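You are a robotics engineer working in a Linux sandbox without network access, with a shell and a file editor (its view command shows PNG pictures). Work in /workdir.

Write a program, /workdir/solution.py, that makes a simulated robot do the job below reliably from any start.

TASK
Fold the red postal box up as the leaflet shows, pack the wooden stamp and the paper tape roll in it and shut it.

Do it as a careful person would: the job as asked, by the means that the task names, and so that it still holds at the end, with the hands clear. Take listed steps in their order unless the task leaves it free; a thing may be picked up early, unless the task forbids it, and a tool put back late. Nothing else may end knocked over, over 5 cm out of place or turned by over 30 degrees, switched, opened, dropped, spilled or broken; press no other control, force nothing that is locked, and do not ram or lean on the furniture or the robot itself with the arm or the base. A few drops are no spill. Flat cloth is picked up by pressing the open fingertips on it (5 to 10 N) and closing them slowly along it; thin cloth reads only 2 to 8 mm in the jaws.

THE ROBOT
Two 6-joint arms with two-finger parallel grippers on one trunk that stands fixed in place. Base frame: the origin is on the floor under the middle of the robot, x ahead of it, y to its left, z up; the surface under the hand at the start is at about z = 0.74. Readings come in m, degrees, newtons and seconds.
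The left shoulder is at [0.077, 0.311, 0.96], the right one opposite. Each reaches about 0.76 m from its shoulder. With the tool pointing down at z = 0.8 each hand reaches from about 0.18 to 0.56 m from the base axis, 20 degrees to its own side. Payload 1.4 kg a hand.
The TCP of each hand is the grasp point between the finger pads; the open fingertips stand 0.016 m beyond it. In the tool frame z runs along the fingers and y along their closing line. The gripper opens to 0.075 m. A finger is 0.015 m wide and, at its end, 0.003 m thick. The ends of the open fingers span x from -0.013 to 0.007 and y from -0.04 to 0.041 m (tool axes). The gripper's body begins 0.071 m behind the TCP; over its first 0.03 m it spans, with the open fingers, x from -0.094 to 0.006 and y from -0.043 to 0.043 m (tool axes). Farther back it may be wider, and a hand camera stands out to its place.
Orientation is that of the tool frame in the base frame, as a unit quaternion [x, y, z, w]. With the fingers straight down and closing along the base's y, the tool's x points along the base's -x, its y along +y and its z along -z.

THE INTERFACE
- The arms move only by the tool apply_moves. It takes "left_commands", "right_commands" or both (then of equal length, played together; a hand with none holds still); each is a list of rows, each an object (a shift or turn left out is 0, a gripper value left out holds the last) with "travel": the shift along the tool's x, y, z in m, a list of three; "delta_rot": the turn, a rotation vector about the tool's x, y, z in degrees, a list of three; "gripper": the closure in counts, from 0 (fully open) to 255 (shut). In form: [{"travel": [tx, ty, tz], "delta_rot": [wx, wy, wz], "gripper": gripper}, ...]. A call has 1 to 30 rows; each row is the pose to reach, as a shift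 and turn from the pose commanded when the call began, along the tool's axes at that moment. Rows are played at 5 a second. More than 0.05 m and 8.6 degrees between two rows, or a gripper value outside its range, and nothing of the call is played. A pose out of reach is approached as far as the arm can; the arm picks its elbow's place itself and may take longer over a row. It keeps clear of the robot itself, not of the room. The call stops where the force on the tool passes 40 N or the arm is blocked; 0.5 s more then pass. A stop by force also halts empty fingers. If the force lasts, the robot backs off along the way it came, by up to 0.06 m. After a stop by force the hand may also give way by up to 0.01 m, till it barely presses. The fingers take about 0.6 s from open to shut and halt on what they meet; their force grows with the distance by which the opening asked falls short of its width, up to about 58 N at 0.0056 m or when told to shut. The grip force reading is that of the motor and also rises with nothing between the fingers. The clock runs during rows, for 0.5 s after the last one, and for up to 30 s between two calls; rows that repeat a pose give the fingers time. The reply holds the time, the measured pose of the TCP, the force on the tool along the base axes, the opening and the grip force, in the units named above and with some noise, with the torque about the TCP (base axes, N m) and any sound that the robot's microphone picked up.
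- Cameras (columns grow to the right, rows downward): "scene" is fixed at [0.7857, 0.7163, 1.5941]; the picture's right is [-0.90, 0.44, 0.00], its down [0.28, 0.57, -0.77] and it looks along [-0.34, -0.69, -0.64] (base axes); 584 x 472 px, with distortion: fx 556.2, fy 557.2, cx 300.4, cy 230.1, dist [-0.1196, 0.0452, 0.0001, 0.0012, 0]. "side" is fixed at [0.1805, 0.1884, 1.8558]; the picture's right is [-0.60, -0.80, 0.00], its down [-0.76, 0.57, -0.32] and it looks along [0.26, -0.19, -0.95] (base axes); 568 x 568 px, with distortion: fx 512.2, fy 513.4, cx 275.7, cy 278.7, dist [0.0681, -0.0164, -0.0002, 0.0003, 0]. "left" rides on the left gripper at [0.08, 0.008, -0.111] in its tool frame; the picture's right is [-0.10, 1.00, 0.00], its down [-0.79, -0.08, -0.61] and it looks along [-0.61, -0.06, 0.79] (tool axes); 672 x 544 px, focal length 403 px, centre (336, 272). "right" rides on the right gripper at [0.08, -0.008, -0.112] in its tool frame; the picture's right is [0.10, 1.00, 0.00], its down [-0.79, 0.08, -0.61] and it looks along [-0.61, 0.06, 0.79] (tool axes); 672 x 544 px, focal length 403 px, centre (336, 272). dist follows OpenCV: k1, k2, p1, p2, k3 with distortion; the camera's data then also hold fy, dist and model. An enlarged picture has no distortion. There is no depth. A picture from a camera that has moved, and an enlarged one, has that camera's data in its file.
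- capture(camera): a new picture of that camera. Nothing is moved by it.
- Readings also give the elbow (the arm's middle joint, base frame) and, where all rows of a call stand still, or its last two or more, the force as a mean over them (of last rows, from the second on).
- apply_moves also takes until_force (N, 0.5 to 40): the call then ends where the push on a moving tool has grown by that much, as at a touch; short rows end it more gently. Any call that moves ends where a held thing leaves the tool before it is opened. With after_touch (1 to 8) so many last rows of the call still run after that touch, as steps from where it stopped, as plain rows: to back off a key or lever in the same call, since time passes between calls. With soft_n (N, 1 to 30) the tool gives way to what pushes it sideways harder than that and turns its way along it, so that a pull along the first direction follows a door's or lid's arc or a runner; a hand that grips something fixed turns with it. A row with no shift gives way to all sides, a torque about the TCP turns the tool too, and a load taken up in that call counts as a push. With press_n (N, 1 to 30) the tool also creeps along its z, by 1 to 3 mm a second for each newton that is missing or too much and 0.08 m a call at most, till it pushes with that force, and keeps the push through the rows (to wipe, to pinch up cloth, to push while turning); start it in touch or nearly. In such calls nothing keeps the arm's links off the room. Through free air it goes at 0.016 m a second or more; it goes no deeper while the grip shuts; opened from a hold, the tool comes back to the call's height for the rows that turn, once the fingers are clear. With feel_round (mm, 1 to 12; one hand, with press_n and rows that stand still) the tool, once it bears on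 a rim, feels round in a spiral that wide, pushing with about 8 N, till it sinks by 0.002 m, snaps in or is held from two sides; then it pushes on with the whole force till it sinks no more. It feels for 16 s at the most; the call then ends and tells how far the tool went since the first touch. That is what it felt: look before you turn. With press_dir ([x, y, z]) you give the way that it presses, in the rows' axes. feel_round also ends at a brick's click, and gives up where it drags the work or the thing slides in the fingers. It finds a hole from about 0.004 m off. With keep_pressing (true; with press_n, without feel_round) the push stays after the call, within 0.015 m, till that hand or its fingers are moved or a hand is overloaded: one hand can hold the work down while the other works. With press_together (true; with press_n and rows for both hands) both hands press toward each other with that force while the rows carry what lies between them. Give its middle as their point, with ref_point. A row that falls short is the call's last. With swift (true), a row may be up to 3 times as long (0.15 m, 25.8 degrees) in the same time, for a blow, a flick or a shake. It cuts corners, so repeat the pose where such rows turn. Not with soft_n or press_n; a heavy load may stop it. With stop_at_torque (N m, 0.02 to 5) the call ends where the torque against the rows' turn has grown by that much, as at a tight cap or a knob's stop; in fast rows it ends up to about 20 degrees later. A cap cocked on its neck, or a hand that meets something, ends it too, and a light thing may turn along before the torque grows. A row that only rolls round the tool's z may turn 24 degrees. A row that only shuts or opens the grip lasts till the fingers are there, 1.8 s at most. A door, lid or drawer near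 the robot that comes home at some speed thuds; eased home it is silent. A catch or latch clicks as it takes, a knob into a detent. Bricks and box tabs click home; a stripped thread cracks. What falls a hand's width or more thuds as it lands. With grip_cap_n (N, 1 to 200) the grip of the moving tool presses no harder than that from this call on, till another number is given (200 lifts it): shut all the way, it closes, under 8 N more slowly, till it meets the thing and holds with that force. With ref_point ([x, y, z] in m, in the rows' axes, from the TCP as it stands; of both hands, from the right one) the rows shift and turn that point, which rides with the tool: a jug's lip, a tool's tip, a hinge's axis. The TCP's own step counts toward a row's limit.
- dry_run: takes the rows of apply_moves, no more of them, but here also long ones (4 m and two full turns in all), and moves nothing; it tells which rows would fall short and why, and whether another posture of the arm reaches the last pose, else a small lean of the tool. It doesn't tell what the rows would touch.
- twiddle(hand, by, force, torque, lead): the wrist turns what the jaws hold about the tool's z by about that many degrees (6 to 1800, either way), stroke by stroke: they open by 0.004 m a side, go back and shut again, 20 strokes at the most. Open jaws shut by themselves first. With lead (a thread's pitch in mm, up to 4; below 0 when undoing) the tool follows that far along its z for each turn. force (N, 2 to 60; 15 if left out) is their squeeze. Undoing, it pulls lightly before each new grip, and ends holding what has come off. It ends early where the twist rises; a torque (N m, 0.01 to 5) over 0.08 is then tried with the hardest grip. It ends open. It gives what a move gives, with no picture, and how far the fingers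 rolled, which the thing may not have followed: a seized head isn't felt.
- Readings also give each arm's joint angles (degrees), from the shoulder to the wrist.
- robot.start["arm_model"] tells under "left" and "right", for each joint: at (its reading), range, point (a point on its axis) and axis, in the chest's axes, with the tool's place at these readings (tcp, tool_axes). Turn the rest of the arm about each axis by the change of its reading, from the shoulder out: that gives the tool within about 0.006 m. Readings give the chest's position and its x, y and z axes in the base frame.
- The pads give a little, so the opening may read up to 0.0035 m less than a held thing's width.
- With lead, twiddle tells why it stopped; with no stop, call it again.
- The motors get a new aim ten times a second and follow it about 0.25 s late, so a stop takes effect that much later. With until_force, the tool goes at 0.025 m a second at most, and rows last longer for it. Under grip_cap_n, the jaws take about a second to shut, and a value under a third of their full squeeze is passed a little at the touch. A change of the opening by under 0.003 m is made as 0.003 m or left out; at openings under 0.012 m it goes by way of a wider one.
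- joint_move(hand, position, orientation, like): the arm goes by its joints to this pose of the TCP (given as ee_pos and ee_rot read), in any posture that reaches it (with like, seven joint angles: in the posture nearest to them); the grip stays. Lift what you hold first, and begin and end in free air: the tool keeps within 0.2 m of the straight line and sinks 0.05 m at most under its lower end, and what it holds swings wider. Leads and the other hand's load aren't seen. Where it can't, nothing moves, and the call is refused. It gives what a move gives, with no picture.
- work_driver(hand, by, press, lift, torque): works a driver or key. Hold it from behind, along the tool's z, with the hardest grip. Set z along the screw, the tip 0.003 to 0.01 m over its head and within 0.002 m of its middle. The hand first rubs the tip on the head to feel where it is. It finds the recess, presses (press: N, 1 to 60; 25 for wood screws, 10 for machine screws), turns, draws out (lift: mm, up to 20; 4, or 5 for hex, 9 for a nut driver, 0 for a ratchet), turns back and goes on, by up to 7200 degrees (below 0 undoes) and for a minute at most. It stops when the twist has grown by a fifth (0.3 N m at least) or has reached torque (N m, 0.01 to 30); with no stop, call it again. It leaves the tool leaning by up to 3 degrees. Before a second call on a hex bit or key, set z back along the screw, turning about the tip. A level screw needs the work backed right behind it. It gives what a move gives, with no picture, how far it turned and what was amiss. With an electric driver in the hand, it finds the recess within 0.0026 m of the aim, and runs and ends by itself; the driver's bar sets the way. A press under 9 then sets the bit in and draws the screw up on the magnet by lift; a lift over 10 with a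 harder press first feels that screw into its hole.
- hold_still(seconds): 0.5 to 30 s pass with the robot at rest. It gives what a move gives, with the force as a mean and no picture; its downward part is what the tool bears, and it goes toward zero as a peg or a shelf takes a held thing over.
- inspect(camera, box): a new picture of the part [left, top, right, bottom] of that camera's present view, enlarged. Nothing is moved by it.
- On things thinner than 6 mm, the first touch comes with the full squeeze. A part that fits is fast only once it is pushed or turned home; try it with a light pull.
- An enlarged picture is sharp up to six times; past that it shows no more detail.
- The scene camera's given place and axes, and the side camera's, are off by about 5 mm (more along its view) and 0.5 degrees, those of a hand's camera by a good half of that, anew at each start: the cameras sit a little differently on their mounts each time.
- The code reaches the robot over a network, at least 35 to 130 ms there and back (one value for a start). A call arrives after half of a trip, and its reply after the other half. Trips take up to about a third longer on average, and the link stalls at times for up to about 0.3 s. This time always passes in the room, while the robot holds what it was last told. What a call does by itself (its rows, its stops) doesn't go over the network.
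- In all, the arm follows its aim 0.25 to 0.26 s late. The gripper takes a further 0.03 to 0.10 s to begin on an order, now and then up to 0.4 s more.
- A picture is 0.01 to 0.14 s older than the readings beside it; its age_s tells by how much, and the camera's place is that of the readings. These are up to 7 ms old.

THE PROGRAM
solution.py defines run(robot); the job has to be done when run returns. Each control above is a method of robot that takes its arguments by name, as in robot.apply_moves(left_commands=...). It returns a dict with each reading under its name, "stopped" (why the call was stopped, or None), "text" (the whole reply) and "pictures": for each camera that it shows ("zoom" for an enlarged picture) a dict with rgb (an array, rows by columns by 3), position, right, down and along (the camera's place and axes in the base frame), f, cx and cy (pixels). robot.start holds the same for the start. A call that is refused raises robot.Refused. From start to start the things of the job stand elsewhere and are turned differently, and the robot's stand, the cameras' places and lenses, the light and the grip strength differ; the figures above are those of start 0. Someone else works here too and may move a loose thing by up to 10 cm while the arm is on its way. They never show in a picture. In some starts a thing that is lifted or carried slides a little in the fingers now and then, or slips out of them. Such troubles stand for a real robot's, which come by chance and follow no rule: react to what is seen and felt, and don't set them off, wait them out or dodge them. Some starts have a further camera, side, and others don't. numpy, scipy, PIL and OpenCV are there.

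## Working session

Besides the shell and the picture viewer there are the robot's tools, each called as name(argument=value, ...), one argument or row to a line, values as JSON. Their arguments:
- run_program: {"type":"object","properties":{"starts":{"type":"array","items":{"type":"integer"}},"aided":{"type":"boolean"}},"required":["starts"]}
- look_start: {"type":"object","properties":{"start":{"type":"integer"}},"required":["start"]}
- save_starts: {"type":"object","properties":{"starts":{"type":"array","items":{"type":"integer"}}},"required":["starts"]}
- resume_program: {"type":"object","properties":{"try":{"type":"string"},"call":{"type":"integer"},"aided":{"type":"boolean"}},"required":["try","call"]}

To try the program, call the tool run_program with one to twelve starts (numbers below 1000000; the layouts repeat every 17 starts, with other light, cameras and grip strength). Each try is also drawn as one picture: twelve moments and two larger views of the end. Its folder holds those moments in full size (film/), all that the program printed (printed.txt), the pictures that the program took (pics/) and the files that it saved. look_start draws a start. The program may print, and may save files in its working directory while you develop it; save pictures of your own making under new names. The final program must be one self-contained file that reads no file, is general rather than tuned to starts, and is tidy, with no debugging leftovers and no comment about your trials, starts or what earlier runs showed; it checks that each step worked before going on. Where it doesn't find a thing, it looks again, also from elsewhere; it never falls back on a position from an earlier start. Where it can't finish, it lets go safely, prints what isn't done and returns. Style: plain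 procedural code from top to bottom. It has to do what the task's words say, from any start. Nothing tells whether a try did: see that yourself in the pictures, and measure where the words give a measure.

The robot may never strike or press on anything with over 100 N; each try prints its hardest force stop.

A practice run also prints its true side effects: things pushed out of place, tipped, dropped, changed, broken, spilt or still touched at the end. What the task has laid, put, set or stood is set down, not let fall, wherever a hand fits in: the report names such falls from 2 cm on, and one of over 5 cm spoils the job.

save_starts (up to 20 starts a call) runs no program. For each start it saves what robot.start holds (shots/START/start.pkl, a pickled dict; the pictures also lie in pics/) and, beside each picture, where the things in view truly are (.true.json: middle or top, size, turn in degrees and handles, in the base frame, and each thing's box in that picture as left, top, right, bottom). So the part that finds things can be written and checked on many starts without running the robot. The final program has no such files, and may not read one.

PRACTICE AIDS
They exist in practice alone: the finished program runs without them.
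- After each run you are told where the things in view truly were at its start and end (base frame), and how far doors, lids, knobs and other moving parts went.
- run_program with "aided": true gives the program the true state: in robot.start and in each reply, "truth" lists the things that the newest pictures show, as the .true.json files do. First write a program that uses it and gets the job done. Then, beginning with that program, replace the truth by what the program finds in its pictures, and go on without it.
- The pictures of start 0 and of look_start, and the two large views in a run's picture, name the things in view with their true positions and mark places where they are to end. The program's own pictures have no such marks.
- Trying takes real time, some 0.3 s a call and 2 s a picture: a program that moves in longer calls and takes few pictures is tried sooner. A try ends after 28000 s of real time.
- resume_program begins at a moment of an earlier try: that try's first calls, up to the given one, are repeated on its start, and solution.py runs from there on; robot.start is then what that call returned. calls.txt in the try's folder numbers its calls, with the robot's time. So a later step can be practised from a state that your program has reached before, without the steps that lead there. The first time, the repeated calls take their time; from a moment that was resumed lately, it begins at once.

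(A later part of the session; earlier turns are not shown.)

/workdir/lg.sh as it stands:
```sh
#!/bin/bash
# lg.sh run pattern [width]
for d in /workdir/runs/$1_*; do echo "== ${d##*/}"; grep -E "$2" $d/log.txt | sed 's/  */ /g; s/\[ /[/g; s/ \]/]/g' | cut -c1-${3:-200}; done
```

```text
truly, at the end (base frame, m): red postal box middle [0.328, 0.004, 0.741], turned -88.0 degrees; wooden stamp middle [0.332, 0.037, 0.752], turned -41.0 degrees; red postal box inside top [0.33, 0.004, 0.743], turned -88.0 degrees; paper tape roll middle [0.334, -0.031, 0.752], turned 127.0 degrees; red postal box left side middle [0.325, 0.086, 0.766], turned to 89.5 degrees (shut 90.0, open 0.0); red postal box left lid wing middle [0.329, 0.082, 0.772], turned to 87.7 degrees (shut 90.0, open 0.0); red postal box right side middle [0.331, -0.078, 0.766], turned to 89.5 degrees (shut 90.0, open 0.0); red postal box right lid wing middle [0.334, -0.074, 0.772], turned to 87.7 degrees (shut 90.0, open 0.0); red postal box left front ear middle [0.26, 0.054, 0.766], turned to 89.6 degrees (shut 90.0, open 0.0); red postal box right front ear middle [0.264, -0.051, 0.766], turned to 89.6 degrees (shut 90.0, open 0.0); red postal box left back ear middle [0.392, 0.061, 0.766], turned to 89.4 degrees (shut 90.0, open 0.0); red postal box right back ear middle [0.396, -0.049, 0.766], turned to 89.4 degrees (shut 90.0, open 0.0); red postal box wall top middle [0.262, 0.002, 0.79], turned to 89.1 degrees (shut 90.0, open 0.0); red postal box lid middle [0.335, 0.004, 0.79], turned to 91.9 degrees (shut 90.0, open 0.0); red postal box lid flap middle [0.27, 0.002, 0.772], turned to 87.6 degrees (shut 90.0, open 0.0); red postal box inner wall middle [0.266, 0.002, 0.766], turned to 90.0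 degrees (shut 90.0, open 0.0)
truly, parts that move: red postal box right front ear turns from 90 (shut) to 0 (open) degrees: -0 at the start, -29.9 to 153.8 on the way, 89.6 at the end; red postal box right side turns from 90 (shut) to 0 (open) degrees: -0 at the start, -0.1 to 147.2 on the way, 89.5 at the end; red postal box wall top turns from 90 (shut) to 0 (open) degrees: -0 at the start, -0 to 98.3 on the way, 89.1 at the end; red postal box front wall turns from 90 (shut) to 0 (open) degrees: -0 at the start, -0 to 90.6 on the way, 89.4 at the end; red postal box inner wall turns from 90 (shut) to 0 (open) degrees: -0 at the start, -0 to 111.6 on the way, 90 at the end; red postal box right back ear turns from 90 (shut) to 0 (open) degrees: 0 at the start, -29.8 to 154.9 on the way, 89.4 at the end; red postal box left front ear turns from 90 (shut) to 0 (open) degrees: -0 at the start, -27.9 to 154.1 on the way, 89.6 at the end; red postal box back wall turns from 90 (shut) to 0 (open) degrees: -0 at the start, -1.4 to 90.5 on the way, 87.3 at the end
The box is folded, packed and shut.

start 41: the program ran to its end; ended at 772 s after 385 calls; force stops 0; side effects: none; picture: runs/057_start41/film.png
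truly, at the start (base frame, m): red postal box middle [0.345, -0.131, 0.741], turned -74.0 degrees; wooden stamp middle [0.348, 0.16, 0.749], turned 21.0 degrees; red postal box inside top [0.347, -0.131, 0.743], turned -74.0 degrees; paper tape roll middle [0.344, -0.333, 0.749], turned 90.0 degrees; red postal box left side middle [0.316, -0.03, 0.741], turned to -0.0 degrees (shut 90.0, open 0.0); red postal box right front ear middle [0.284, -0.259, 0.741], turned to -0.0 degrees (shut 90.0, open 0.0); red postal box right side middle [0.375, -0.233, 0.741], turned to -0.0 degrees (shut 90.0, open 0.0); red postal box left front ear middle [0.225, -0.057, 0.741], turned to -0.0 degrees (shut 90.0, open 0.0); red postal box left back ear middle [0.405, -0.004, 0.741], turned to 0.0 degrees (shut 90.0, open 0.0); red postal box front wall middle [0.256, -0.157, 0.741], turned to -0.0 degrees (shut 90.0, open 0.0); red postal box right back ear middle [0.464, -0.207, 0.741], turned to 0.0 degrees (shut 90.0, open 0.0); red postal box wall top middle [0.229, -0.165, 0.741], turned to -0.0 degrees (shut 90.0, open 0.0); red postal box inner wall middle [0.203, -0.173, 0.741], turned to 0.0 degrees (shut 90.0, open 0.0); red postal box back wall middle [0.435, -0.105, 0.741], turned to -0.0 degrees (shut 90.0, open 0.0); red postal box left lid wing middle [0.496, 0.011, 0.741], turned to 0.0 degrees (shut 90.0, open 0.0); red postal box right lid wing middle [0.549, -0.171, 0.741], turned to 0.0 degrees (shut 90.0, open 0.0)
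truly, at the end (base frame, m): red postal box middle [0.32, 0.0, 0.741], turned -90.0 degrees; wooden stamp middle [0.328, 0.03, 0.752], turned -45.0 degrees; red postal box inside top [0.322, 0.0, 0.743], turned -90.0 degrees; paper tape roll middle [0.329, -0.035, 0.752], turned 131.0 degrees; red postal box left side middle [0.32, 0.081, 0.766], turned to 89.7 degrees (shut 90.0, open 0.0); red postal box left lid wing middle [0.325, 0.077, 0.768], turned to 89.0 degrees (shut 90.0, open 0.0); red postal box right side middle [0.319, -0.082, 0.766], turned to 89.7 degrees (shut 90.0, open 0.0); red postal box right lid wing middle [0.324, -0.078, 0.768], turned to 88.5 degrees (shut 90.0, open 0.0); red postal box left front ear middle [0.254, 0.052, 0.766], turned to 89.6 degrees (shut 90.0, open 0.0); red postal box right front ear middle [0.254, -0.052, 0.766], turned to 89.6 degrees (shut 90.0, open 0.0); red postal box left back ear middle [0.386, 0.054, 0.766], turned to 89.5 degrees (shut 90.0, open 0.0); red postal box right back ear middle [0.385, -0.055, 0.766], turned to 89.5 degrees (shut 90.0, open 0.0); red postal box wall top middle [0.254, 0.0, 0.79], turned to 89.7 degrees (shut 90.0, open 0.0); red postal box lid middle [0.326, 0.0, 0.786], turned to 94.8 degrees (shut 90.0, open 0.0); red postal box inner wall middle [0.258, 0.0, 0.766], turned to 89.5 degrees (shut 90.0, open 0.0); red postal box front wall middle [0.25, 0.0, 0.766], turned to 89.4 degrees (shut 90.0, open 0.0)
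truly, parts that move: red postal box left side turns from 90 (shut) to 0 (open) degrees: -0 at the start, -0.2 to 147.2 on the way, 89.7 at the end; red postal box right front ear turns from 90 (shut) to 0 (open) degrees: -0 at the start, -27.9 to 154.1 on the way, 89.6 at the end; red postal box right side turns from 90 (shut) to 0 (open) degrees: -0 at the start, -0.1 to 146.6 on the way, 89.7 at the end; red postal box left front ear turns from 90 (shut) to 0 (open) degrees: -0 at the start, -29.9 to 152.2 on the way, 89.6 at the end; red postal box left back ear turns from 90 (shut) to 0 (open) degrees: 0 at the start, -29.8 to 155.1 on the way, 89.5 at the end; red postal box front wall turns from 90 (shut) to 0 (open) degrees: -0 at the start, -0 to 90.6 on the way, 89.4 at the end; red postal box right back ear turns from 90 (shut) to 0 (open) degrees: 0 at the start, -27.9 to 152.8 on the way, 89.5 at the end; red postal box wall top turns from 90 (shut) to 0 (open) degrees: -0 at the start, -0 to 98.3 on the way, 89.7 at the end
The box is folded, packed and shut.

start 42: the program ran to its end; ended at 721 s after 374 calls; force stops 0; side effects: none; picture: runs/057_start42/film.png
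truly, at the start (base frame, m): red postal box middle [0.364, -0.018, 0.741], turned -103.0 degrees; wooden stamp middle [0.376, 0.206, 0.749], turned -4.0 degrees; red postal box inside top [0.366, -0.018, 0.743], turned -103.0 degrees; paper tape roll middle [0.413, -0.249, 0.749], turned 94.0 degrees; red postal box left front ear middle [0.296, 0.107, 0.741], turned to -0.0 degrees (shut 90.0, open 0.0); red postal box right side middle [0.34, -0.12, 0.741], turned to -0.0 degrees (shut 90.0, open 0.0); red postal box right back ear middle [0.43, -0.141, 0.741], turned to 0.0 degrees (shut 90.0, open 0.0); red postal box left side middle [0.388, 0.085, 0.741], turned to -0.0 degrees (shut 90.0, open 0.0); red postal box right front ear middle [0.248, -0.099, 0.741], turned to -0.0 degrees (shut 90.0, open 0.0); red postal box front wall middle [0.273, 0.004, 0.741], turned to -0.0 degrees (shut 90.0, open 0.0); red postal box wall top middle [0.247, 0.01, 0.741], turned to -0.0 degrees (shut 90.0, open 0.0); red postal box inner wall middle [0.22, 0.016, 0.741], turned to 0.0 degrees (shut 90.0, open 0.0); red postal box right lid wing middle [0.522, -0.152, 0.741], turned to 0.0 degrees (shut 90.0, open 0.0); red postal box back wall middle [0.455, -0.039, 0.741], turned to -0.0 degrees (shut 90.0, open 0.0); red postal box left back ear middle [0.479, 0.064, 0.741], turned to 0.0 degrees (shut 90.0, open 0.0); red postal box lid middle [0.541, -0.059, 0.741], turned to 0.0 degrees (shut 90.0, open 0.0)
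truly, at the end (base frame, m): red postal box middle [0.331, 0.002, 0.741], turned -92.0 degrees; wooden stamp middle [0.339, 0.033, 0.752], turned -47.0 degrees; red postal box inside top [0.333, 0.002, 0.743], turned -92.0 degrees; paper tape roll middle [0.335, -0.034, 0.752], turned 122.0 degrees; red postal box left side middle [0.334, 0.083, 0.766], turned to 89.5 degrees (shut 90.0, open 0.0); red postal box left lid wing middle [0.337, 0.079, 0.768], turned to 89.1 degrees (shut 90.0, open 0.0); red postal box right side middle [0.329, -0.08, 0.766], turned to 89.5 degrees (shut 90.0, open 0.0); red postal box right lid wing middle [0.332, -0.076, 0.768], turned to 87.8 degrees (shut 90.0, open 0.0); red postal box left front ear middle [0.267, 0.056, 0.766], turned to 89.6 degrees (shut 90.0, open 0.0); red postal box right front ear middle [0.264, -0.049, 0.766], turned to 89.6 degrees (shut 90.0, open 0.0); red postal box left back ear middle [0.399, 0.054, 0.766], turned to 89.6 degrees (shut 90.0, open 0.0); red postal box right back ear middle [0.396, -0.055, 0.766], turned to 89.6 degrees (shut 90.0, open 0.0); red postal box wall top middle [0.265, 0.004, 0.79], turned to 87.1 degrees (shut 90.0, open 0.0); red postal box lid middle [0.336, 0.001, 0.786], turned to 92.9 degrees (shut 90.0, open 0.0); red postal box inner wall middle [0.269, 0.003, 0.766], turned to 92.0 degrees (shut 90.0, open 0.0); red postal box front wall middle [0.262, 0.004, 0.766], turned to 89.4 degrees (shut 90.0, open 0.0)
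truly, parts that move: red postal box left front ear turns from 90 (shut) to 0 (open) degrees: -0 at the start, -26.2 to 150.1 on the way, 89.6 at the end; red postal box right side turns from 90 (shut) to 0 (open) degrees: -0 at the start, -0.1 to 145.6 on the way, 89.5 at the end; red postal box right back ear turns from 90 (shut) to 0 (open) degrees: 0 at the start, -26.3 to 154.9 on the way, 89.6 at the end; red postal box left side turns from 90 (shut) to 0 (open) degrees: -0 at the start, -0.1 to 145.6 on the way, 89.5 at the end; red postal box right front ear turns from 90 (shut) to 0 (open) degrees: -0 at the start, -26.3 to 152.7 on the way, 89.6 at the end; red postal box front wall turns from 90 (shut) to 0 (open) degrees: -0 at the start, -0 to 90.6 on the way, 89.4 at the end; red postal box wall top turns from 90 (shut) to 0 (open) degrees: -0 at the start, -0 to 98.5 on the way, 87.1 at the end; red postal box inner wall turns from 90 (shut) to 0 (open) degrees: 0 at the start, 0 to 107.9 on the way, 92 at the end
The box is folded, packed and shut.

start 44: the program ran to its end; ended at 751 s after 396 calls; force stops 0; side effects: none; picture: runs/057_start44/film.png
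truly, at the start (base frame, m): red postal box middle [0.394, 0.025, 0.741], turned -73.0 degrees; wooden stamp middle [0.403, 0.278, 0.749], turned 21.0 degrees; red postal box inside top [0.396, 0.025, 0.743], turned -73.0 degrees; paper tape roll middle [0.442, -0.165, 0.749], turned 117.0 degrees; red postal box right front ear middle [0.335, -0.104, 0.741], turned to -0.0 degrees (shut 90.0, open 0.0); red postal box front wall middle [0.305, -0.003, 0.741], turned to -0.0 degrees (shut 90.0, open 0.0); red postal box right side middle [0.425, -0.076, 0.741], turned to -0.0 degrees (shut 90.0, open 0.0); red postal box wall top middle [0.279, -0.011, 0.741], turned to -0.0 degrees (shut 90.0, open 0.0); red postal box inner wall middle [0.253, -0.019, 0.741], turned to -0.0 degrees (shut 90.0, open 0.0); red postal box right back ear middle [0.514, -0.049, 0.741], turned to 0.0 degrees (shut 90.0, open 0.0); red postal box left front ear middle [0.272, 0.098, 0.741], turned to -0.0 degrees (shut 90.0, open 0.0); red postal box back wall middle [0.483, 0.052, 0.741], turned to -0.0 degrees (shut 90.0, open 0.0); red postal box left side middle [0.363, 0.126, 0.741], turned to -0.0 degrees (shut 90.0, open 0.0); red postal box left back ear middle [0.452, 0.153, 0.741], turned to 0.0 degrees (shut 90.0, open 0.0); red postal box right lid wing middle [0.598, -0.012, 0.741], turned to 0.0 degrees (shut 90.0, open 0.0); red postal box lid middle [0.567, 0.078, 0.741], turned to -0.0 degrees (shut 90.0, open 0.0)
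truly, at the end (base frame, m): red postal box middle [0.337, 0.014, 0.741], turned -84.0 degrees; wooden stamp middle [0.338, 0.046, 0.752], turned -38.0 degrees; red postal box inside top [0.339, 0.014, 0.743], turned -84.0 degrees; paper tape roll middle [0.348, -0.021, 0.752], turned 147.0 degrees; red postal box left side middle [0.328, 0.095, 0.766], turned to 89.5 degrees (shut 90.0, open 0.0); red postal box left lid wing middle [0.332, 0.092, 0.773], turned to 87.7 degrees (shut 90.0, open 0.0); red postal box right side middle [0.346, -0.067, 0.766], turned to 89.5 degrees (shut 90.0, open 0.0); red postal box right lid wing middle [0.35, -0.063, 0.773], turned to 88.8 degrees (shut 90.0, open 0.0); red postal box right front ear middle [0.278, -0.046, 0.766], turned to 89.6 degrees (shut 90.0, open 0.0); red postal box left front ear middle [0.266, 0.059, 0.766], turned to 89.6 degrees (shut 90.0, open 0.0); red postal box left back ear middle [0.397, 0.076, 0.766], turned to 89.4 degrees (shut 90.0, open 0.0); red postal box right back ear middle [0.409, -0.033, 0.766], turned to 89.4 degrees (shut 90.0, open 0.0); red postal box wall top middle [0.272, 0.006, 0.79], turned to 89.1 degrees (shut 90.0, open 0.0); red postal box lid middle [0.344, 0.015, 0.791], turned to 91.8 degrees (shut 90.0, open 0.0); red postal box lid flap middle [0.28, 0.007, 0.772], turned to 87.7 degrees (shut 90.0, open 0.0); red postal box front wall middle [0.268, 0.006, 0.766], turned to 89.4 degrees (shut 90.0, open 0.0)
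truly, parts that move: red postal box right front ear turns from 90 (shut) to 0 (open) degrees: -0 at the start, -19.5 to 152.6 on the way, 89.6 at the end; red postal box front wall turns from 90 (shut) to 0 (open) degrees: -0 at the start, -0 to 90.8 on the way, 89.4 at the end; red postal box right side turns from 90 (shut) to 0 (open) degrees: -0 at the start, -0.1 to 143.2 on the way, 89.5 at the end; red postal box wall top turns from 90 (shut) to 0 (open) degrees: -0 at the start, -0 to 98.3 on the way, 89.1 at the end; red postal box inner wall turns from 90 (shut) to 0 (open) degrees: -0 at the start, -0 to 107.8 on the way, 90 at the end; red postal box right back ear turns from 90 (shut) to 0 (open) degrees: 0 at the start, -19.5 to 153.5 on the way, 89.4 at the end; red postal box left front ear turns from 90 (shut) to 0 (open) degrees: -0 at the start, -26 to 150.2 on the way, 89.6 at the end; red postal box back wall turns from 90 (shut) to 0 (open) degrees: -0 at the start, -1 to 90.5 on the way, 87.3 at the end
The box is folded, packed and shut.

start 45: the program ran to its end; ended at 740 s after 368 calls; force stops 0; side effects: none; picture: runs/057_start45/film.png
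truly, at the start (base frame, m): red postal box middle [0.365, -0.066, 0.741], turned -98.0 degrees; wooden stamp middle [0.341, 0.121, 0.749], turned 8.0 degrees; red postal box inside top [0.367, -0.066, 0.743], turned -98.0 degrees; paper tape roll middle [0.344, -0.369, 0.749], turned 75.0 degrees; red postal box right side middle [0.35, -0.171, 0.741], turned to -0.0 degrees (shut 90.0, open 0.0); red postal box left front ear middle [0.286, 0.052, 0.741], turned to -0.0 degrees (shut 90.0, open 0.0); red postal box right front ear middle [0.256, -0.157, 0.741], turned to -0.0 degrees (shut 90.0, open 0.0); red postal box front wall middle [0.273, -0.053, 0.741], turned to -0.0 degrees (shut 90.0, open 0.0); red postal box wall top middle [0.245, -0.049, 0.741], turned to -0.0 degrees (shut 90.0, open 0.0); red postal box right back ear middle [0.442, -0.183, 0.741], turned to 0.0 degrees (shut 90.0, open 0.0); red postal box inner wall middle [0.219, -0.046, 0.741], turned to 0.0 degrees (shut 90.0, open 0.0); red postal box left side middle [0.38, 0.039, 0.741], turned to -0.0 degrees (shut 90.0, open 0.0); red postal box back wall middle [0.457, -0.079, 0.741], turned to -0.0 degrees (shut 90.0, open 0.0); red postal box right lid wing middle [0.534, -0.186, 0.741], turned to 0.0 degrees (shut 90.0, open 0.0); red postal box left back ear middle [0.471, 0.026, 0.741], turned to 0.0 degrees (shut 90.0, open 0.0); red postal box lid middle [0.544, -0.091, 0.741], turned to 0.0 degrees (shut 90.0, open 0.0)
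truly, at the end (base frame, m): red postal box middle [0.326, 0.003, 0.741], turned -92.0 degrees; wooden stamp middle [0.338, 0.034, 0.752], turned -46.0 degrees; red postal box inside top [0.327, 0.003, 0.743], turned -92.0 degrees; paper tape roll middle [0.334, -0.032, 0.752], turned 132.0 degrees; red postal box left side middle [0.328, 0.085, 0.766], turned to 89.5 degrees (shut 90.0, open 0.0); red postal box left lid wing middle [0.331, 0.081, 0.768], turned to 87.8 degrees (shut 90.0, open 0.0); red postal box right side middle [0.323, -0.078, 0.766], turned to 89.5 degrees (shut 90.0, open 0.0); red postal box right lid wing middle [0.326, -0.074, 0.768], turned to 88.5 degrees (shut 90.0, open 0.0); red postal box left front ear middle [0.261, 0.058, 0.766], turned to 89.6 degrees (shut 90.0, open 0.0); red postal box right front ear middle [0.258, -0.047, 0.766], turned to 89.6 degrees (shut 90.0, open 0.0); red postal box left back ear middle [0.393, 0.056, 0.766], turned to 89.6 degrees (shut 90.0, open 0.0); red postal box right back ear middle [0.39, -0.053, 0.766], turned to 89.6 degrees (shut 90.0, open 0.0); red postal box wall top middle [0.26, 0.005, 0.79], turned to 89.3 degrees (shut 90.0, open 0.0); red postal box lid middle [0.331, 0.003, 0.786], turned to 92.8 degrees (shut 90.0, open 0.0); red postal box inner wall middle [0.263, 0.005, 0.766], turned to 89.8 degrees (shut 90.0, open 0.0); red postal box front wall middle [0.256, 0.005, 0.766], turned to 89.4 degrees (shut 90.0, open 0.0)
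truly, parts that move: red postal box right side turns from 90 (shut) to 0 (open) degrees: -0 at the start, -0.1 to 145.8 on the way, 89.5 at the end; red postal box left front ear turns from 90 (shut) to 0 (open) degrees: -0 at the start, -22.4 to 152.7 on the way, 89.6 at the end; red postal box right front ear turns from 90 (shut) to 0 (open) degrees: -0 at the start, -27 to 153.3 on the way, 89.6 at the end; red postal box front wall turns from 90 (shut) to 0 (open) degrees: -0 at the start, -0 to 90.6 on the way, 89.4 at the end; red postal box wall top turns from 90 (shut) to 0 (open) degrees: -0 at the start, -0 to 98.2 on the way, 89.3 at the end; red postal box right back ear turns from 90 (shut) to 0 (open) degrees: 0 at the start, -27 to 151.7 on the way, 89.6 at the end; red postal box inner wall turns from 90 (shut) to 0 (open) degrees: 0 at the start, 0 to 112 on the way, 89.8 at the end; red postal box left side turns from 90 (shut) to 0 (open) degrees: -0 at the start, -0.1 to 144.2 on the way, 89.5 at the end
The box is folded, packed and shut.

start 46: the program ran to its end; ended at 764 s after 393 calls; force stops 0; side effects: none; picture: runs/057_start46/film.png
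truly, at the start (base frame, m): red postal box middle [0.376, -0.19, 0.741], turned -80.0 degrees; wooden stamp middle [0.394, 0.104, 0.749], turned -7.0 degrees; red postal box inside top [0.378, -0.19, 0.743], turned -80.0 degrees; paper tape roll middle [0.38, -0.372, 0.749], turned 86.0 degrees; red postal box right front ear middle [0.302, -0.311, 0.741], turned to -0.0 degrees (shut 90.0, open 0.0); red postal box wall top middle [0.257, -0.212, 0.741], turned to -0.0 degrees (shut 90.0, open 0.0); red postal box front wall middle [0.284, -0.207, 0.741], turned to -0.0 degrees (shut 90.0, open 0.0); red postal box inner wall middle [0.231, -0.217, 0.741], turned to 0.0 degrees (shut 90.0, open 0.0); red postal box right side middle [0.395, -0.294, 0.741], turned to -0.0 degrees (shut 90.0, open 0.0); red postal box left front ear middle [0.264, -0.104, 0.741], turned to -0.0 degrees (shut 90.0, open 0.0); red postal box right back ear middle [0.486, -0.277, 0.741], turned to 0.0 degrees (shut 90.0, open 0.0); red postal box left side middle [0.357, -0.086, 0.741], turned to -0.0 degrees (shut 90.0, open 0.0); red postal box back wall middle [0.468, -0.173, 0.741], turned to -0.0 degrees (shut 90.0, open 0.0); red postal box left back ear middle [0.448, -0.07, 0.741], turned to 0.0 degrees (shut 90.0, open 0.0); red postal box right lid wing middle [0.574, -0.25, 0.741], turned to 0.0 degrees (shut 90.0, open 0.0); red postal box lid middle [0.554, -0.158, 0.741], turned to 0.0 degrees (shut 90.0, open 0.0)
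truly, at the end (base frame, m): red postal box middle [0.333, 0.003, 0.741], turned -92.0 degrees; wooden stamp middle [0.341, 0.035, 0.752], turned -44.0 degrees; red postal box inside top [0.335, 0.003, 0.743], turned -92.0 degrees; red postal box left side middle [0.336, 0.085, 0.766], turned to 89.6 degrees (shut 90.0, open 0.0); red postal box left lid wing middle [0.339, 0.081, 0.768], turned to 87.8 degrees (shut 90.0, open 0.0); red postal box right side middle [0.33, -0.078, 0.766], turned to 89.6 degrees (shut 90.0, open 0.0); red postal box right lid wing middle [0.334, -0.075, 0.768], turned to 87.8 degrees (shut 90.0, open 0.0); red postal box left front ear middle [0.269, 0.058, 0.766], turned to 89.6 degrees (shut 90.0, open 0.0); red postal box right front ear middle [0.265, -0.047, 0.766], turned to 89.6 degrees (shut 90.0, open 0.0); red postal box left back ear middle [0.401, 0.056, 0.766], turned to 89.5 degrees (shut 90.0, open 0.0); red postal box right back ear middle [0.397, -0.054, 0.766], turned to 89.5 degrees (shut 90.0, open 0.0); red postal box wall top middle [0.267, 0.005, 0.79], turned to 89.8 degrees (shut 90.0, open 0.0); red postal box lid middle [0.339, 0.003, 0.786], turned to 94.0 degrees (shut 90.0, open 0.0); red postal box inner wall middle [0.271, 0.005, 0.766], turned to 89.3 degrees (shut 90.0, open 0.0); red postal box front wall middle [0.264, 0.005, 0.766], turned to 89.4 degrees (shut 90.0, open 0.0); red postal box lid flap middle [0.275, 0.005, 0.763], turned to 85.9 degrees (shut 90.0, open 0.0)
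truly, parts that move: red postal box right front ear turns from 90 (shut) to 0 (open) degrees: -0 at the start, -25.4 to 154.6 on the way, 89.6 at the end; red postal box wall top turns from 90 (shut) to 0 (open) degrees: -0 at the start, -0 to 98.3 on the way, 89.8 at the end; red postal box front wall turns from 90 (shut) to 0 (open) degrees: -0 at the start, -0 to 90.6 on the way, 89.4 at the end; red postal box inner wall turns from 90 (shut) to 0 (open) degrees: 0 at the start, 0 to 110.8 on the way, 89.3 at the end; red postal box right side turns from 90 (shut) to 0 (open) degrees: -0 at the start, -0.1 to 145.3 on the way, 89.6 at the end; red postal box left front ear turns from 90 (shut) to 0 (open) degrees: -0 at the start, -26.1 to 153.2 on the way, 89.6 at the end; red postal box right back ear turns from 90 (shut) to 0 (open) degrees: 0 at the start, -25.3 to 153.6 on the way, 89.5 at the end; red postal box left side turns from 90 (shut) to 0 (open) degrees: -0 at the start, -0.1 to 145.5 on the way, 89.6 at the end
The box is folded, packed and shut.

start 50: the program ran to its end; ended at 759 s after 380 calls; force stops 0; side effects: none; picture: runs/057_start50/film.png
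truly, at the start (base frame, m): red postal box middle [0.377, -0.122, 0.741], turned -127.0 degrees; wooden stamp middle [0.347, 0.123, 0.749], turned 2.0 degrees; red postal box inside top [0.379, -0.123, 0.743], turned -127.0 degrees; paper tape roll middle [0.34, -0.365, 0.749], turned 88.0 degrees; red postal box right side middle [0.314, -0.207, 0.741], turned to -0.0 degrees (shut 90.0, open 0.0); red postal box right back ear middle [0.389, -0.262, 0.741], turned to 0.0 degrees (shut 90.0, open 0.0); red postal box right front ear middle [0.238, -0.151, 0.741], turned to -0.0 degrees (shut 90.0, open 0.0); red postal box right lid wing middle [0.469, -0.308, 0.741], turned to 0.0 degrees (shut 90.0, open 0.0); red postal box back wall middle [0.452, -0.178, 0.741], turned to -0.0 degrees (shut 90.0, open 0.0); red postal box front wall middle [0.302, -0.067, 0.741], turned to -0.0 degrees (shut 90.0, open 0.0); red postal box wall top middle [0.28, -0.051, 0.741], turned to -0.0 degrees (shut 90.0, open 0.0); red postal box inner wall middle [0.259, -0.034, 0.741], turned to 0.0 degrees (shut 90.0, open 0.0); red postal box lid middle [0.523, -0.23, 0.741], turned to 0.0 degrees (shut 90.0, open 0.0); red postal box left side middle [0.44, -0.037, 0.741], turned to -0.0 degrees (shut 90.0, open 0.0); red postal box left back ear middle [0.514, -0.093, 0.741], turned to 0.0 degrees (shut 90.0, open 0.0); red postal box left front ear middle [0.364, 0.019, 0.741], turned to -0.0 degrees (shut 90.0, open 0.0)
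truly, at the end (base frame, m): red postal box middle [0.329, 0.003, 0.741], turned -87.0 degrees; wooden stamp middle [0.335, 0.037, 0.752], turned -42.0 degrees; red postal box inside top [0.33, 0.003, 0.743], turned -87.0 degrees; paper tape roll middle [0.338, -0.032, 0.752], turned 146.0 degrees; red postal box right side middle [0.333, -0.079, 0.766], turned to 89.6 degrees (shut 90.0, open 0.0); red postal box right lid wing middle [0.337, -0.074, 0.768], turned to 90.1 degrees (shut 90.0, open 0.0); red postal box left side middle [0.324, 0.084, 0.766], turned to 89.6 degrees (shut 90.0, open 0.0); red postal box left lid wing middle [0.328, 0.08, 0.768], turned to 87.8 degrees (shut 90.0, open 0.0); red postal box right front ear middle [0.266, -0.054, 0.766], turned to 89.6 degrees (shut 90.0, open 0.0); red postal box left front ear middle [0.26, 0.051, 0.766], turned to 89.6 degrees (shut 90.0, open 0.0); red postal box right back ear middle [0.398, -0.048, 0.766], turned to 89.5 degrees (shut 90.0, open 0.0); red postal box left back ear middle [0.391, 0.061, 0.766], turned to 89.5 degrees (shut 90.0, open 0.0); red postal box wall top middle [0.263, -0.001, 0.79], turned to 89.4 degrees (shut 90.0, open 0.0); red postal box lid middle [0.335, 0.003, 0.786], turned to 94.2 degrees (shut 90.0, open 0.0); red postal box inner wall middle [0.266, -0.001, 0.766], turned to 89.7 degrees (shut 90.0, open 0.0); red postal box front wall middle [0.259, -0.002, 0.766], turned to 89.4 degrees (shut 90.0, open 0.0)
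truly, parts that move: red postal box right side turns from 90 (shut) to 0 (open) degrees: -0 at the start, -0.1 to 145.9 on the way, 89.6 at the end; red postal box right back ear turns from 90 (shut) to 0 (open) degrees: 0 at the start, -27.2 to 150.6 on the way, 89.5 at the end; red postal box right front ear turns from 90 (shut) to 0 (open) degrees: -0 at the start, -27.3 to 149.7 on the way, 89.6 at the end; red postal box right lid wing turns from 90 (shut) to 0 (open) degrees: 0 at the start, 0 to 151.8 on the way, 90.1 at the end; red postal box back wall turns from 90 (shut) to 0 (open) degrees: -0 at the start, -1.1 to 90.5 on the way, 88.7 at the end; red postal box front wall turns from 90 (shut) to 0 (open) degrees: -0 at the start, -0.1 to 90.7 on the way, 89.4 at the end; red postal box wall top turns from 90 (shut) to 0 (open) degrees: -0 at the start, -0 to 98.3 on the way, 89.4 at the end; red postal box inner wall turns from 90 (shut) to 0 (open) degrees: 0 at the start, 0 to 110.1 on the way, 89.7 at the end
The box is folded, packed and shut.
```

```bash
cd /workdir; ./lg.sh 057 "FAILED|ABORT|STOPPED|MISS|low fit|bad fit|GAVE|KEY" 150 | grep -v "left the tool" | grep -v "KEY heard"; for d in runs/057_*; do echo "${d##*/}: $(grep -o -E "DO [a-z_]+( [a-z]+)*" $d/log.txt | sed 's/DO //; s/fold_//; s/right/R/g; s/left/L/g; s/lid_panel . //' | tr '\n' ',')"; done
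```

```text
== 057_start35
== 057_start36
== 057_start37
== 057_start38
== 057_start39
== 057_start40
== 057_start41
== 057_start42
== 057_start44
== 057_start45
== 057_start46
== 057_start50
057_start35: shift_thing stamp,drag,side R,side L,ear R front,ear L front,tip_front,roll_over R,carry,ear R back,ear L back,tip_back,flap,R wing,L wing,shift_thing stamp,shift_thing tape,shut L,
057_start36: drag,side R,side L,ear R front,ear L front,tip_front,roll_over R,carry,ear R back,ear L back,tip_back,flap,R wing,L wing,shift_thing stamp,shift_thing tape,shut L,
057_start37: drag,side R,side L,carry,ear R front,ear L front,tip_front,roll_over R,carry,ear R back,ear L back,tip_back,flap,R wing,L wing,shift_thing stamp,shift_thing tape,shut L,
057_start38: drag,side R,side L,ear R front,ear L front,tip_front,roll_over R,carry,ear R back,ear L back,tip_back,flap,R wing,L wing,carry,shift_thing stamp,shift_thing tape,shut L,
057_start39: drag,side R,side L,ear R front,ear L front,tip_front,roll_over R,carry,ear R back,ear L back,tip_back,flap,R wing,carry,L wing,shift_thing stamp,shift_thing tape,shut L,
057_start40: drag,drag,side R,side L,carry,ear R front,ear L front,tip_front,roll_over R,carry,ear R back,ear L back,tip_back,flap,carry,R wing,L wing,shift_thing stamp,shift_thing tape,shut L,
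057_start41: shift_thing stamp,drag,side R,side L,carry,ear R front,ear L front,tip_front,roll_over R,carry,ear R back,ear L back,tip_back,flap,carry,R wing,L wing,shift_thing stamp,shift_thing tape,shut L,
057_start42: drag,side R,side L,carry,ear R front,ear L front,tip_front,roll_over R,carry,ear R back,ear L back,tip_back,flap,carry,R wing,L wing,shift_thing stamp,shift_thing tape,shut L,
057_start44: shift_thing tape,drag,side R,side L,carry,ear R front,ear L front,tip_front,roll_over R,carry,ear R back,ear L back,tip_back,flap,R wing,L wing,carry,shift_thing stamp,shift_thing tape,shut L,
057_start45: shift_thing stamp,drag,side R,side L,ear R front,ear L front,tip_front,roll_over R,carry,ear R back,ear L back,tip_back,flap,R wing,L wing,shift_thing stamp,shift_thing tape,shut L,
057_start46: shift_thing stamp,shift_thing tape,drag,side R,side L,ear R front,ear L front,tip_front,roll_over R,carry,ear R back,ear L back,tip_back,flap,carry,R wing,L wing,shift_thing stamp,shift_thing tape,shut L,
057_start50: shift_thing stamp,drag,side R,side L,carry,ear R front,ear L front,tip_front,roll_over R,carry,ear R back,ear L back,tip_back,flap,R wing,L wing,shift_thing stamp,shift_thing tape,shut L,
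```

```bash
cd /workdir; for s in 40 44 39; do echo == $s; sed -n '/STEP close_lid/,$p' runs/057_start$s/log.txt | sed 's/  */ /g; s/\[ /[/g; s/ \]/]/g' | cut -c1-230; done; ls runs/057_start40/ runs/057_start40/film
```

```text
== 40
[392] STEP close_lid
[392] DO shut left
[396] box=0.330,0.001,0,t0 Llidwing=87 r tip [-66.7 -68.7 48.1] lag [-0.7 -2.7 -1.9] F [-0.3 -1.2 14.5] op 0.0 l tip [204.4 9.8 59.1] lag [-1.3 0.3 -0.] F [-0.4 0.7 1.5] op 75.1
[398] box=0.328,0.003,1,t0 Rfrontear=91 lid=63 Lfrontear=91 Lbackear=90 l tip [-51.1 22.4 88.5] lag [-0.8 -0.1 -0.7] F [1.4 -0.3 2.2] op 75.1 r tip [-66.3 -68.5 48.] lag [-0.3 -2.5 -2.] F [-0.2 -0.4 13.8] op 0.0
[403] box=0.327,0.003,2,t0 backwall=90 Rbackear=90 l tip [-51.9 23. 87.5] lag [-1.6 0.4 -1.7] F [0.6 -0.2 1.6] op 75.1 r tip [84.3 30.6 0.1] lag [-1.7 -5.4 -4.9] F [-1.4 -1.7 12.9] op 0.0
[404] [1.5, 0, -1.5] box=0.328,0.003,2,t0 backwall=88 lidflap=91 lid=68 l tip [-36.5 23.5 86.] lag [2.4 1. 0.1] F [-0.7 -0.1 -0.4] op 48.6 [-2. -0.7 -0.]
[405] [3, 0, -1.5] lidflap=115 l tip [-29.6 23.9 84.9] lag [4.8 1.3 1.4] F [0.3 -1.8 0.3] op 41.0 [-4. -0.6 -1.4]
[406] [3, 0, -3] box=0.329,0.003,2,t0 lid=77 l tip [-34.4 25.3 65.1] lag [5.5 2.7 0.1] F [-0.4 -0.2 2.8] op 41.3 [-4.8 -2.3 0.3]
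[407] lidflap=95 lid=80 l tip [-38.4 25.5 72.9] lag [3.3 2.9 -4.3] F [-1.8 1.3 0.5] op 47.8 r tip [84.3 30.6 0.1] lag [-1.7 -5.4 -4.9] F [-1.1 -1.2 15.7] op 0.0
[408] box=0.327,0.005,2,t0 backwall=90 lidflap=88 lid=93 l tip [-46.3 30.3 50.1] lag [-1.9 7.7 -5.1] F [-0.2 1.7 13.7] op 47.5 r tip [84.4 30.6 0.1] lag [-1.6 -5.4 -4.9] F [-0.8 -1.9 13.9] op 0.0
[416] LOOK fit 0.80 box 0.330,0.003,1.1 back=88 lid=93 flap=85 t=791 ERR -0.1,-0.8,-0.3 
== 44
[370] STEP close_lid
[370] DO shut left
[374] box=0.343,0.010,3,t0 r tip [-70.3 -68.3 47.5] lag [-4.3 -2.3 -2.5] F [0.8 -0.2 13.3] op 0.0 l tip [204. 8.5 59.9] lag [-1. -1. -0.7] F [0.5 0.6 0.4] op 74.6
[376] box=0.340,0.012,6,t0 lid=64 Lbackear=90 l tip [-50.4 22.9 87.] lag [-0.2 0.3 -2.2] F [0.2 1. 2.3] op 74.6 r tip [-70.5 -68.2 47.4] lag [-4.5 -2.2 -2.6] F [0.3 -0.8 12.8] op 0.0
[381] box=0.339,0.013,6,t0 backwall=90 Rbackear=90 l tip [-50.9 23.6 86.3] lag [-0.7 1. -2.9] F [0.4 -0.4 1.4] op 74.6 r tip [78.3 31.8 -2.1] lag [-7.7 -4.2 -7.1] F [-0.6 -1.4 13.] op 0.0
[382] [1.5, 0, -1.5] box=0.339,0.012,7,t0 lidflap=93 lid=67 l tip [-37.7 23.2 86.1] lag [1.2 0.7 0.2] F [1.1 -0.7 -0.4] op 49.9 [-0.7 -0.3 -0.2]
[383] [3, 0, -1.5] lidflap=120 lid=64 l tip [-30.2 23.8 84.7] lag [4.2 1.3 1.3] F [-0.4 -1. 1.4] op 40.6 [-3.4 -0.6 -1.2]
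[384] [3, 0, -3] lidflap=122 lid=75 l tip [-33.8 25.2 65.5] lag [6.1 2.7 0.5] F [-0.6 -0.4 1.8] op 40.8 [-5.4 -2.2 -0.1]
[385] [3, 0, -4.5] box=0.339,0.013,6,t0 lid=77 l tip [-34.7 25.9 62.5] lag [5.2 3.3 -2.5] F [-0.5 -0.3 2.4] op 40.8 [-4.4 -3. 3.1]
[386] backwall=89 lidflap=96 lid=79 l tip [-38.7 25.8 71.9] lag [3. 3.2 -5.3] F [-1.7 0.3 1.1] op 47.5 r tip [78.8 31.7 -1.9] lag [-7.2 -4.3 -6.9] F [2. 0.6 13.5] op 0.0
[387] box=0.337,0.016,6,t0 lid=93 lidflap=87 l tip [-45.3 31.4 49.5] lag [-1. 8.9 -5.7] F [-0.7 1.4 13.8] op 47.5 r tip [79.1 31.5 -1.9] lag [-6.9 -4.5 -6.9] F [1.9 0.8 12.9] op 0.0
[395] LOOK fit 0.84 box 0.328,0.004,3.6 back=89 lid=90 flap=65 t=743 ERR 0.1,-0.4,0.0 flap:88(-22)
== 39
[345] STEP close_lid
[345] DO shut left
[349] box=0.347,-0.002,-2,t0 Llidwing=86 r tip [-68.4 -67.8 47.8] lag [-2.4 -1.8 -2.2] F [0. -1. 14.4] op 0.0 l tip [205.9 9.1 61.6] lag [0.4 -0.4 1.9] F [-0.3 0.6 0.1] op 75.0
[351] box=0.344,0.000,0,t0 lid=63 Lbackear=90 l tip [-53.1 21.6 88.5] lag [-2.9 -0.9 -0.8] F [0.5 0.3 3.3] op 75.0 r tip [-68.8 -67.6 47.9] lag [-2.8 -1.6 -2.1] F [-0. 0.8 13.4] op 0.0
[356] box=0.343,0.001,0,t0 backwall=90 Rbackear=90 l tip [-54.1 22.1 87.3] lag [-3.8 -0.4 -1.9] F [0.5 -0.4 2.2] op 75.0 r tip [82.1 33.3 -0.6] lag [-3.9 -2.7 -5.6] F [-1.1 -0.3 13.7] op 0.0
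[357] [1.5, 0, -1.5] box=0.346,0.000,0,t0 lidflap=79 lid=68 l tip [-39.6 24.1 84.6] lag [-0.6 1.5 -1.3] F [0.5 -2.3 0.2] op 51.2 [1.2 -1.1 1.3]
[358] [3, 0, -1.5] lidflap=101 l tip [-36.2 25.8 81.3] lag [-1.8 3.3 -2.1] F [-0.7 -1.2 0.6] op 40.8 [2.8 -2.6 2.2]
[359] [3, 0, -3] box=0.348,0.003,-2,t0 lidflap=97 lid=80 l tip [-41.1 30.1 59.3] lag [-1.2 7.6 -5.7] F [-0.7 0.2 3.5] op 40.8 [2.1 -6.9 5.9]
[360] l tip [-41.6 28.9 69.7] lag [0.2 6.4 -7.5] F [-1.9 1.4 1.] op 46.8 r tip [82.3 32.9 -0.6] lag [-3.7 -3.1 -5.6] F [-0.7 -0.8 13.1] op 0.0
[361] box=0.342,0.008,-2,t0 lidflap=87 lid=93 Llidwing=88 l tip [-54.3 35.3 48.3] lag [-9.9 12.8 -6.9] F [0.5 0.7 13.1] op 46.6 r tip [82.3 32.9 -0.6] lag [-3.7 -3.1 -5.6] F [-1.5 -0.3 13.5] op 0.0
[369] LOOK fit 0.83 box 0.324,0.009,-1.5 back=90 lid=91 flap=85 t=712 ERR -0.1,-1.5,0.0 
runs/057_start40/:
calls.txt
film
film.png
log.txt
pics
printed.txt
see_134.pkl
see_151.pkl
see_162.pkl
see_175.pkl
see_188.pkl
see_201.pkl
see_233.pkl
see_244.pkl
see_257.pkl
see_270.pkl
see_282.pkl
see_302.pkl
see_313.pkl
see_336.pkl
see_359.pkl
see_392.pkl
see_416.pkl
solution.py
st

runs/057_start40/film:
00_0s.png
01_34s.png
02_67s.png
03_92s.png
04_131s.png
05_182s.png
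06_258s.png
07_371s.png
08_514s.png
09_609s.png
10_716s.png
11_799s.png
```

```bash
cd /workdir; cat > endpic.py <<'E'
import sys,glob,pickle,cv2,numpy as np
rows=[]
for r in sys.argv[1:]:
    f=sorted(glob.glob(f'/workdir/runs/{r}/pics/*_left.png'))[-1]; g=sorted(glob.glob(f'/workdir/runs/{r}/pics/*_right.png'))[-1]
    ims=[cv2.resize(cv2.imread(x)[200:544,100:580],None,fx=1.3,fy=1.3) for x in (f,g)]
    cv2.putText(ims[0],r,(5,20),0,0.6,(0,255,255),2); rows.append(np.hstack(ims))
cv2.imwrite('/tmp/a.png',np.vstack(rows))
E
python3 endpic.py 057_start40 057_start44 057_start39
```

```text
(no output)
```

View /tmp/a.png

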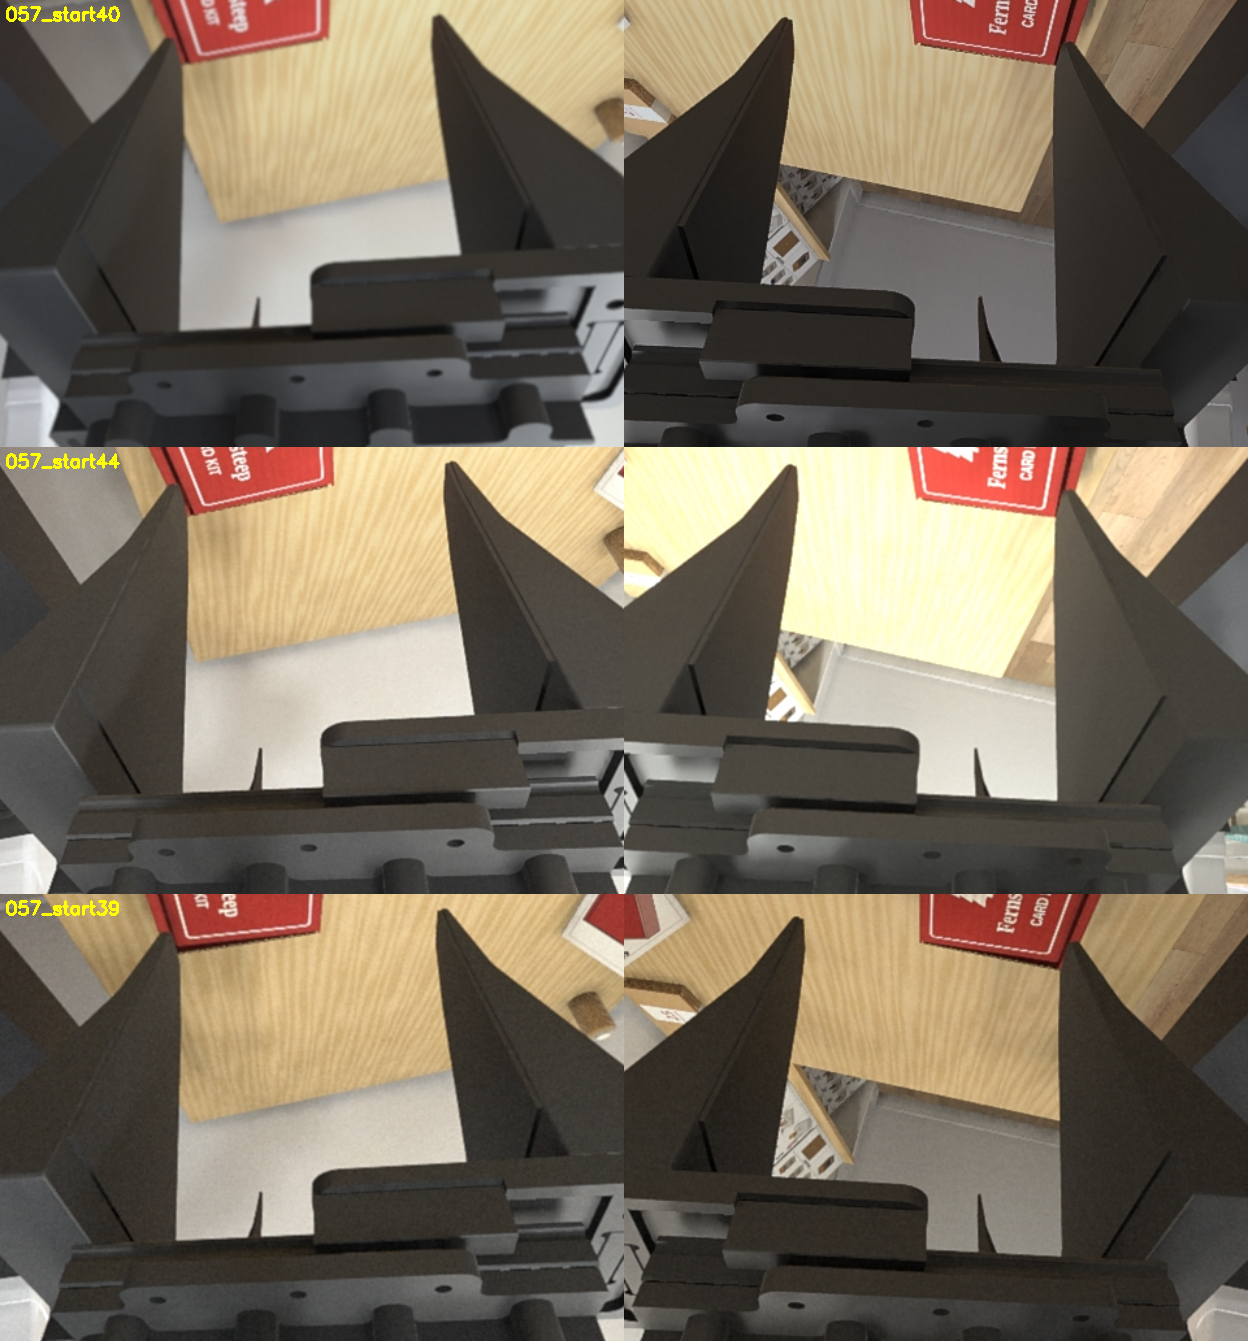

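```bash
cd /workdir; sed -i 's/\[200:544,100:580\],None,fx=1.3,fy=1.3/[30:270,150:520],None,fx=1.7,fy=1.7/' endpic.py; python3 endpic.py 057_start40 057_start44 057_start39
```

```text
(no output)
```

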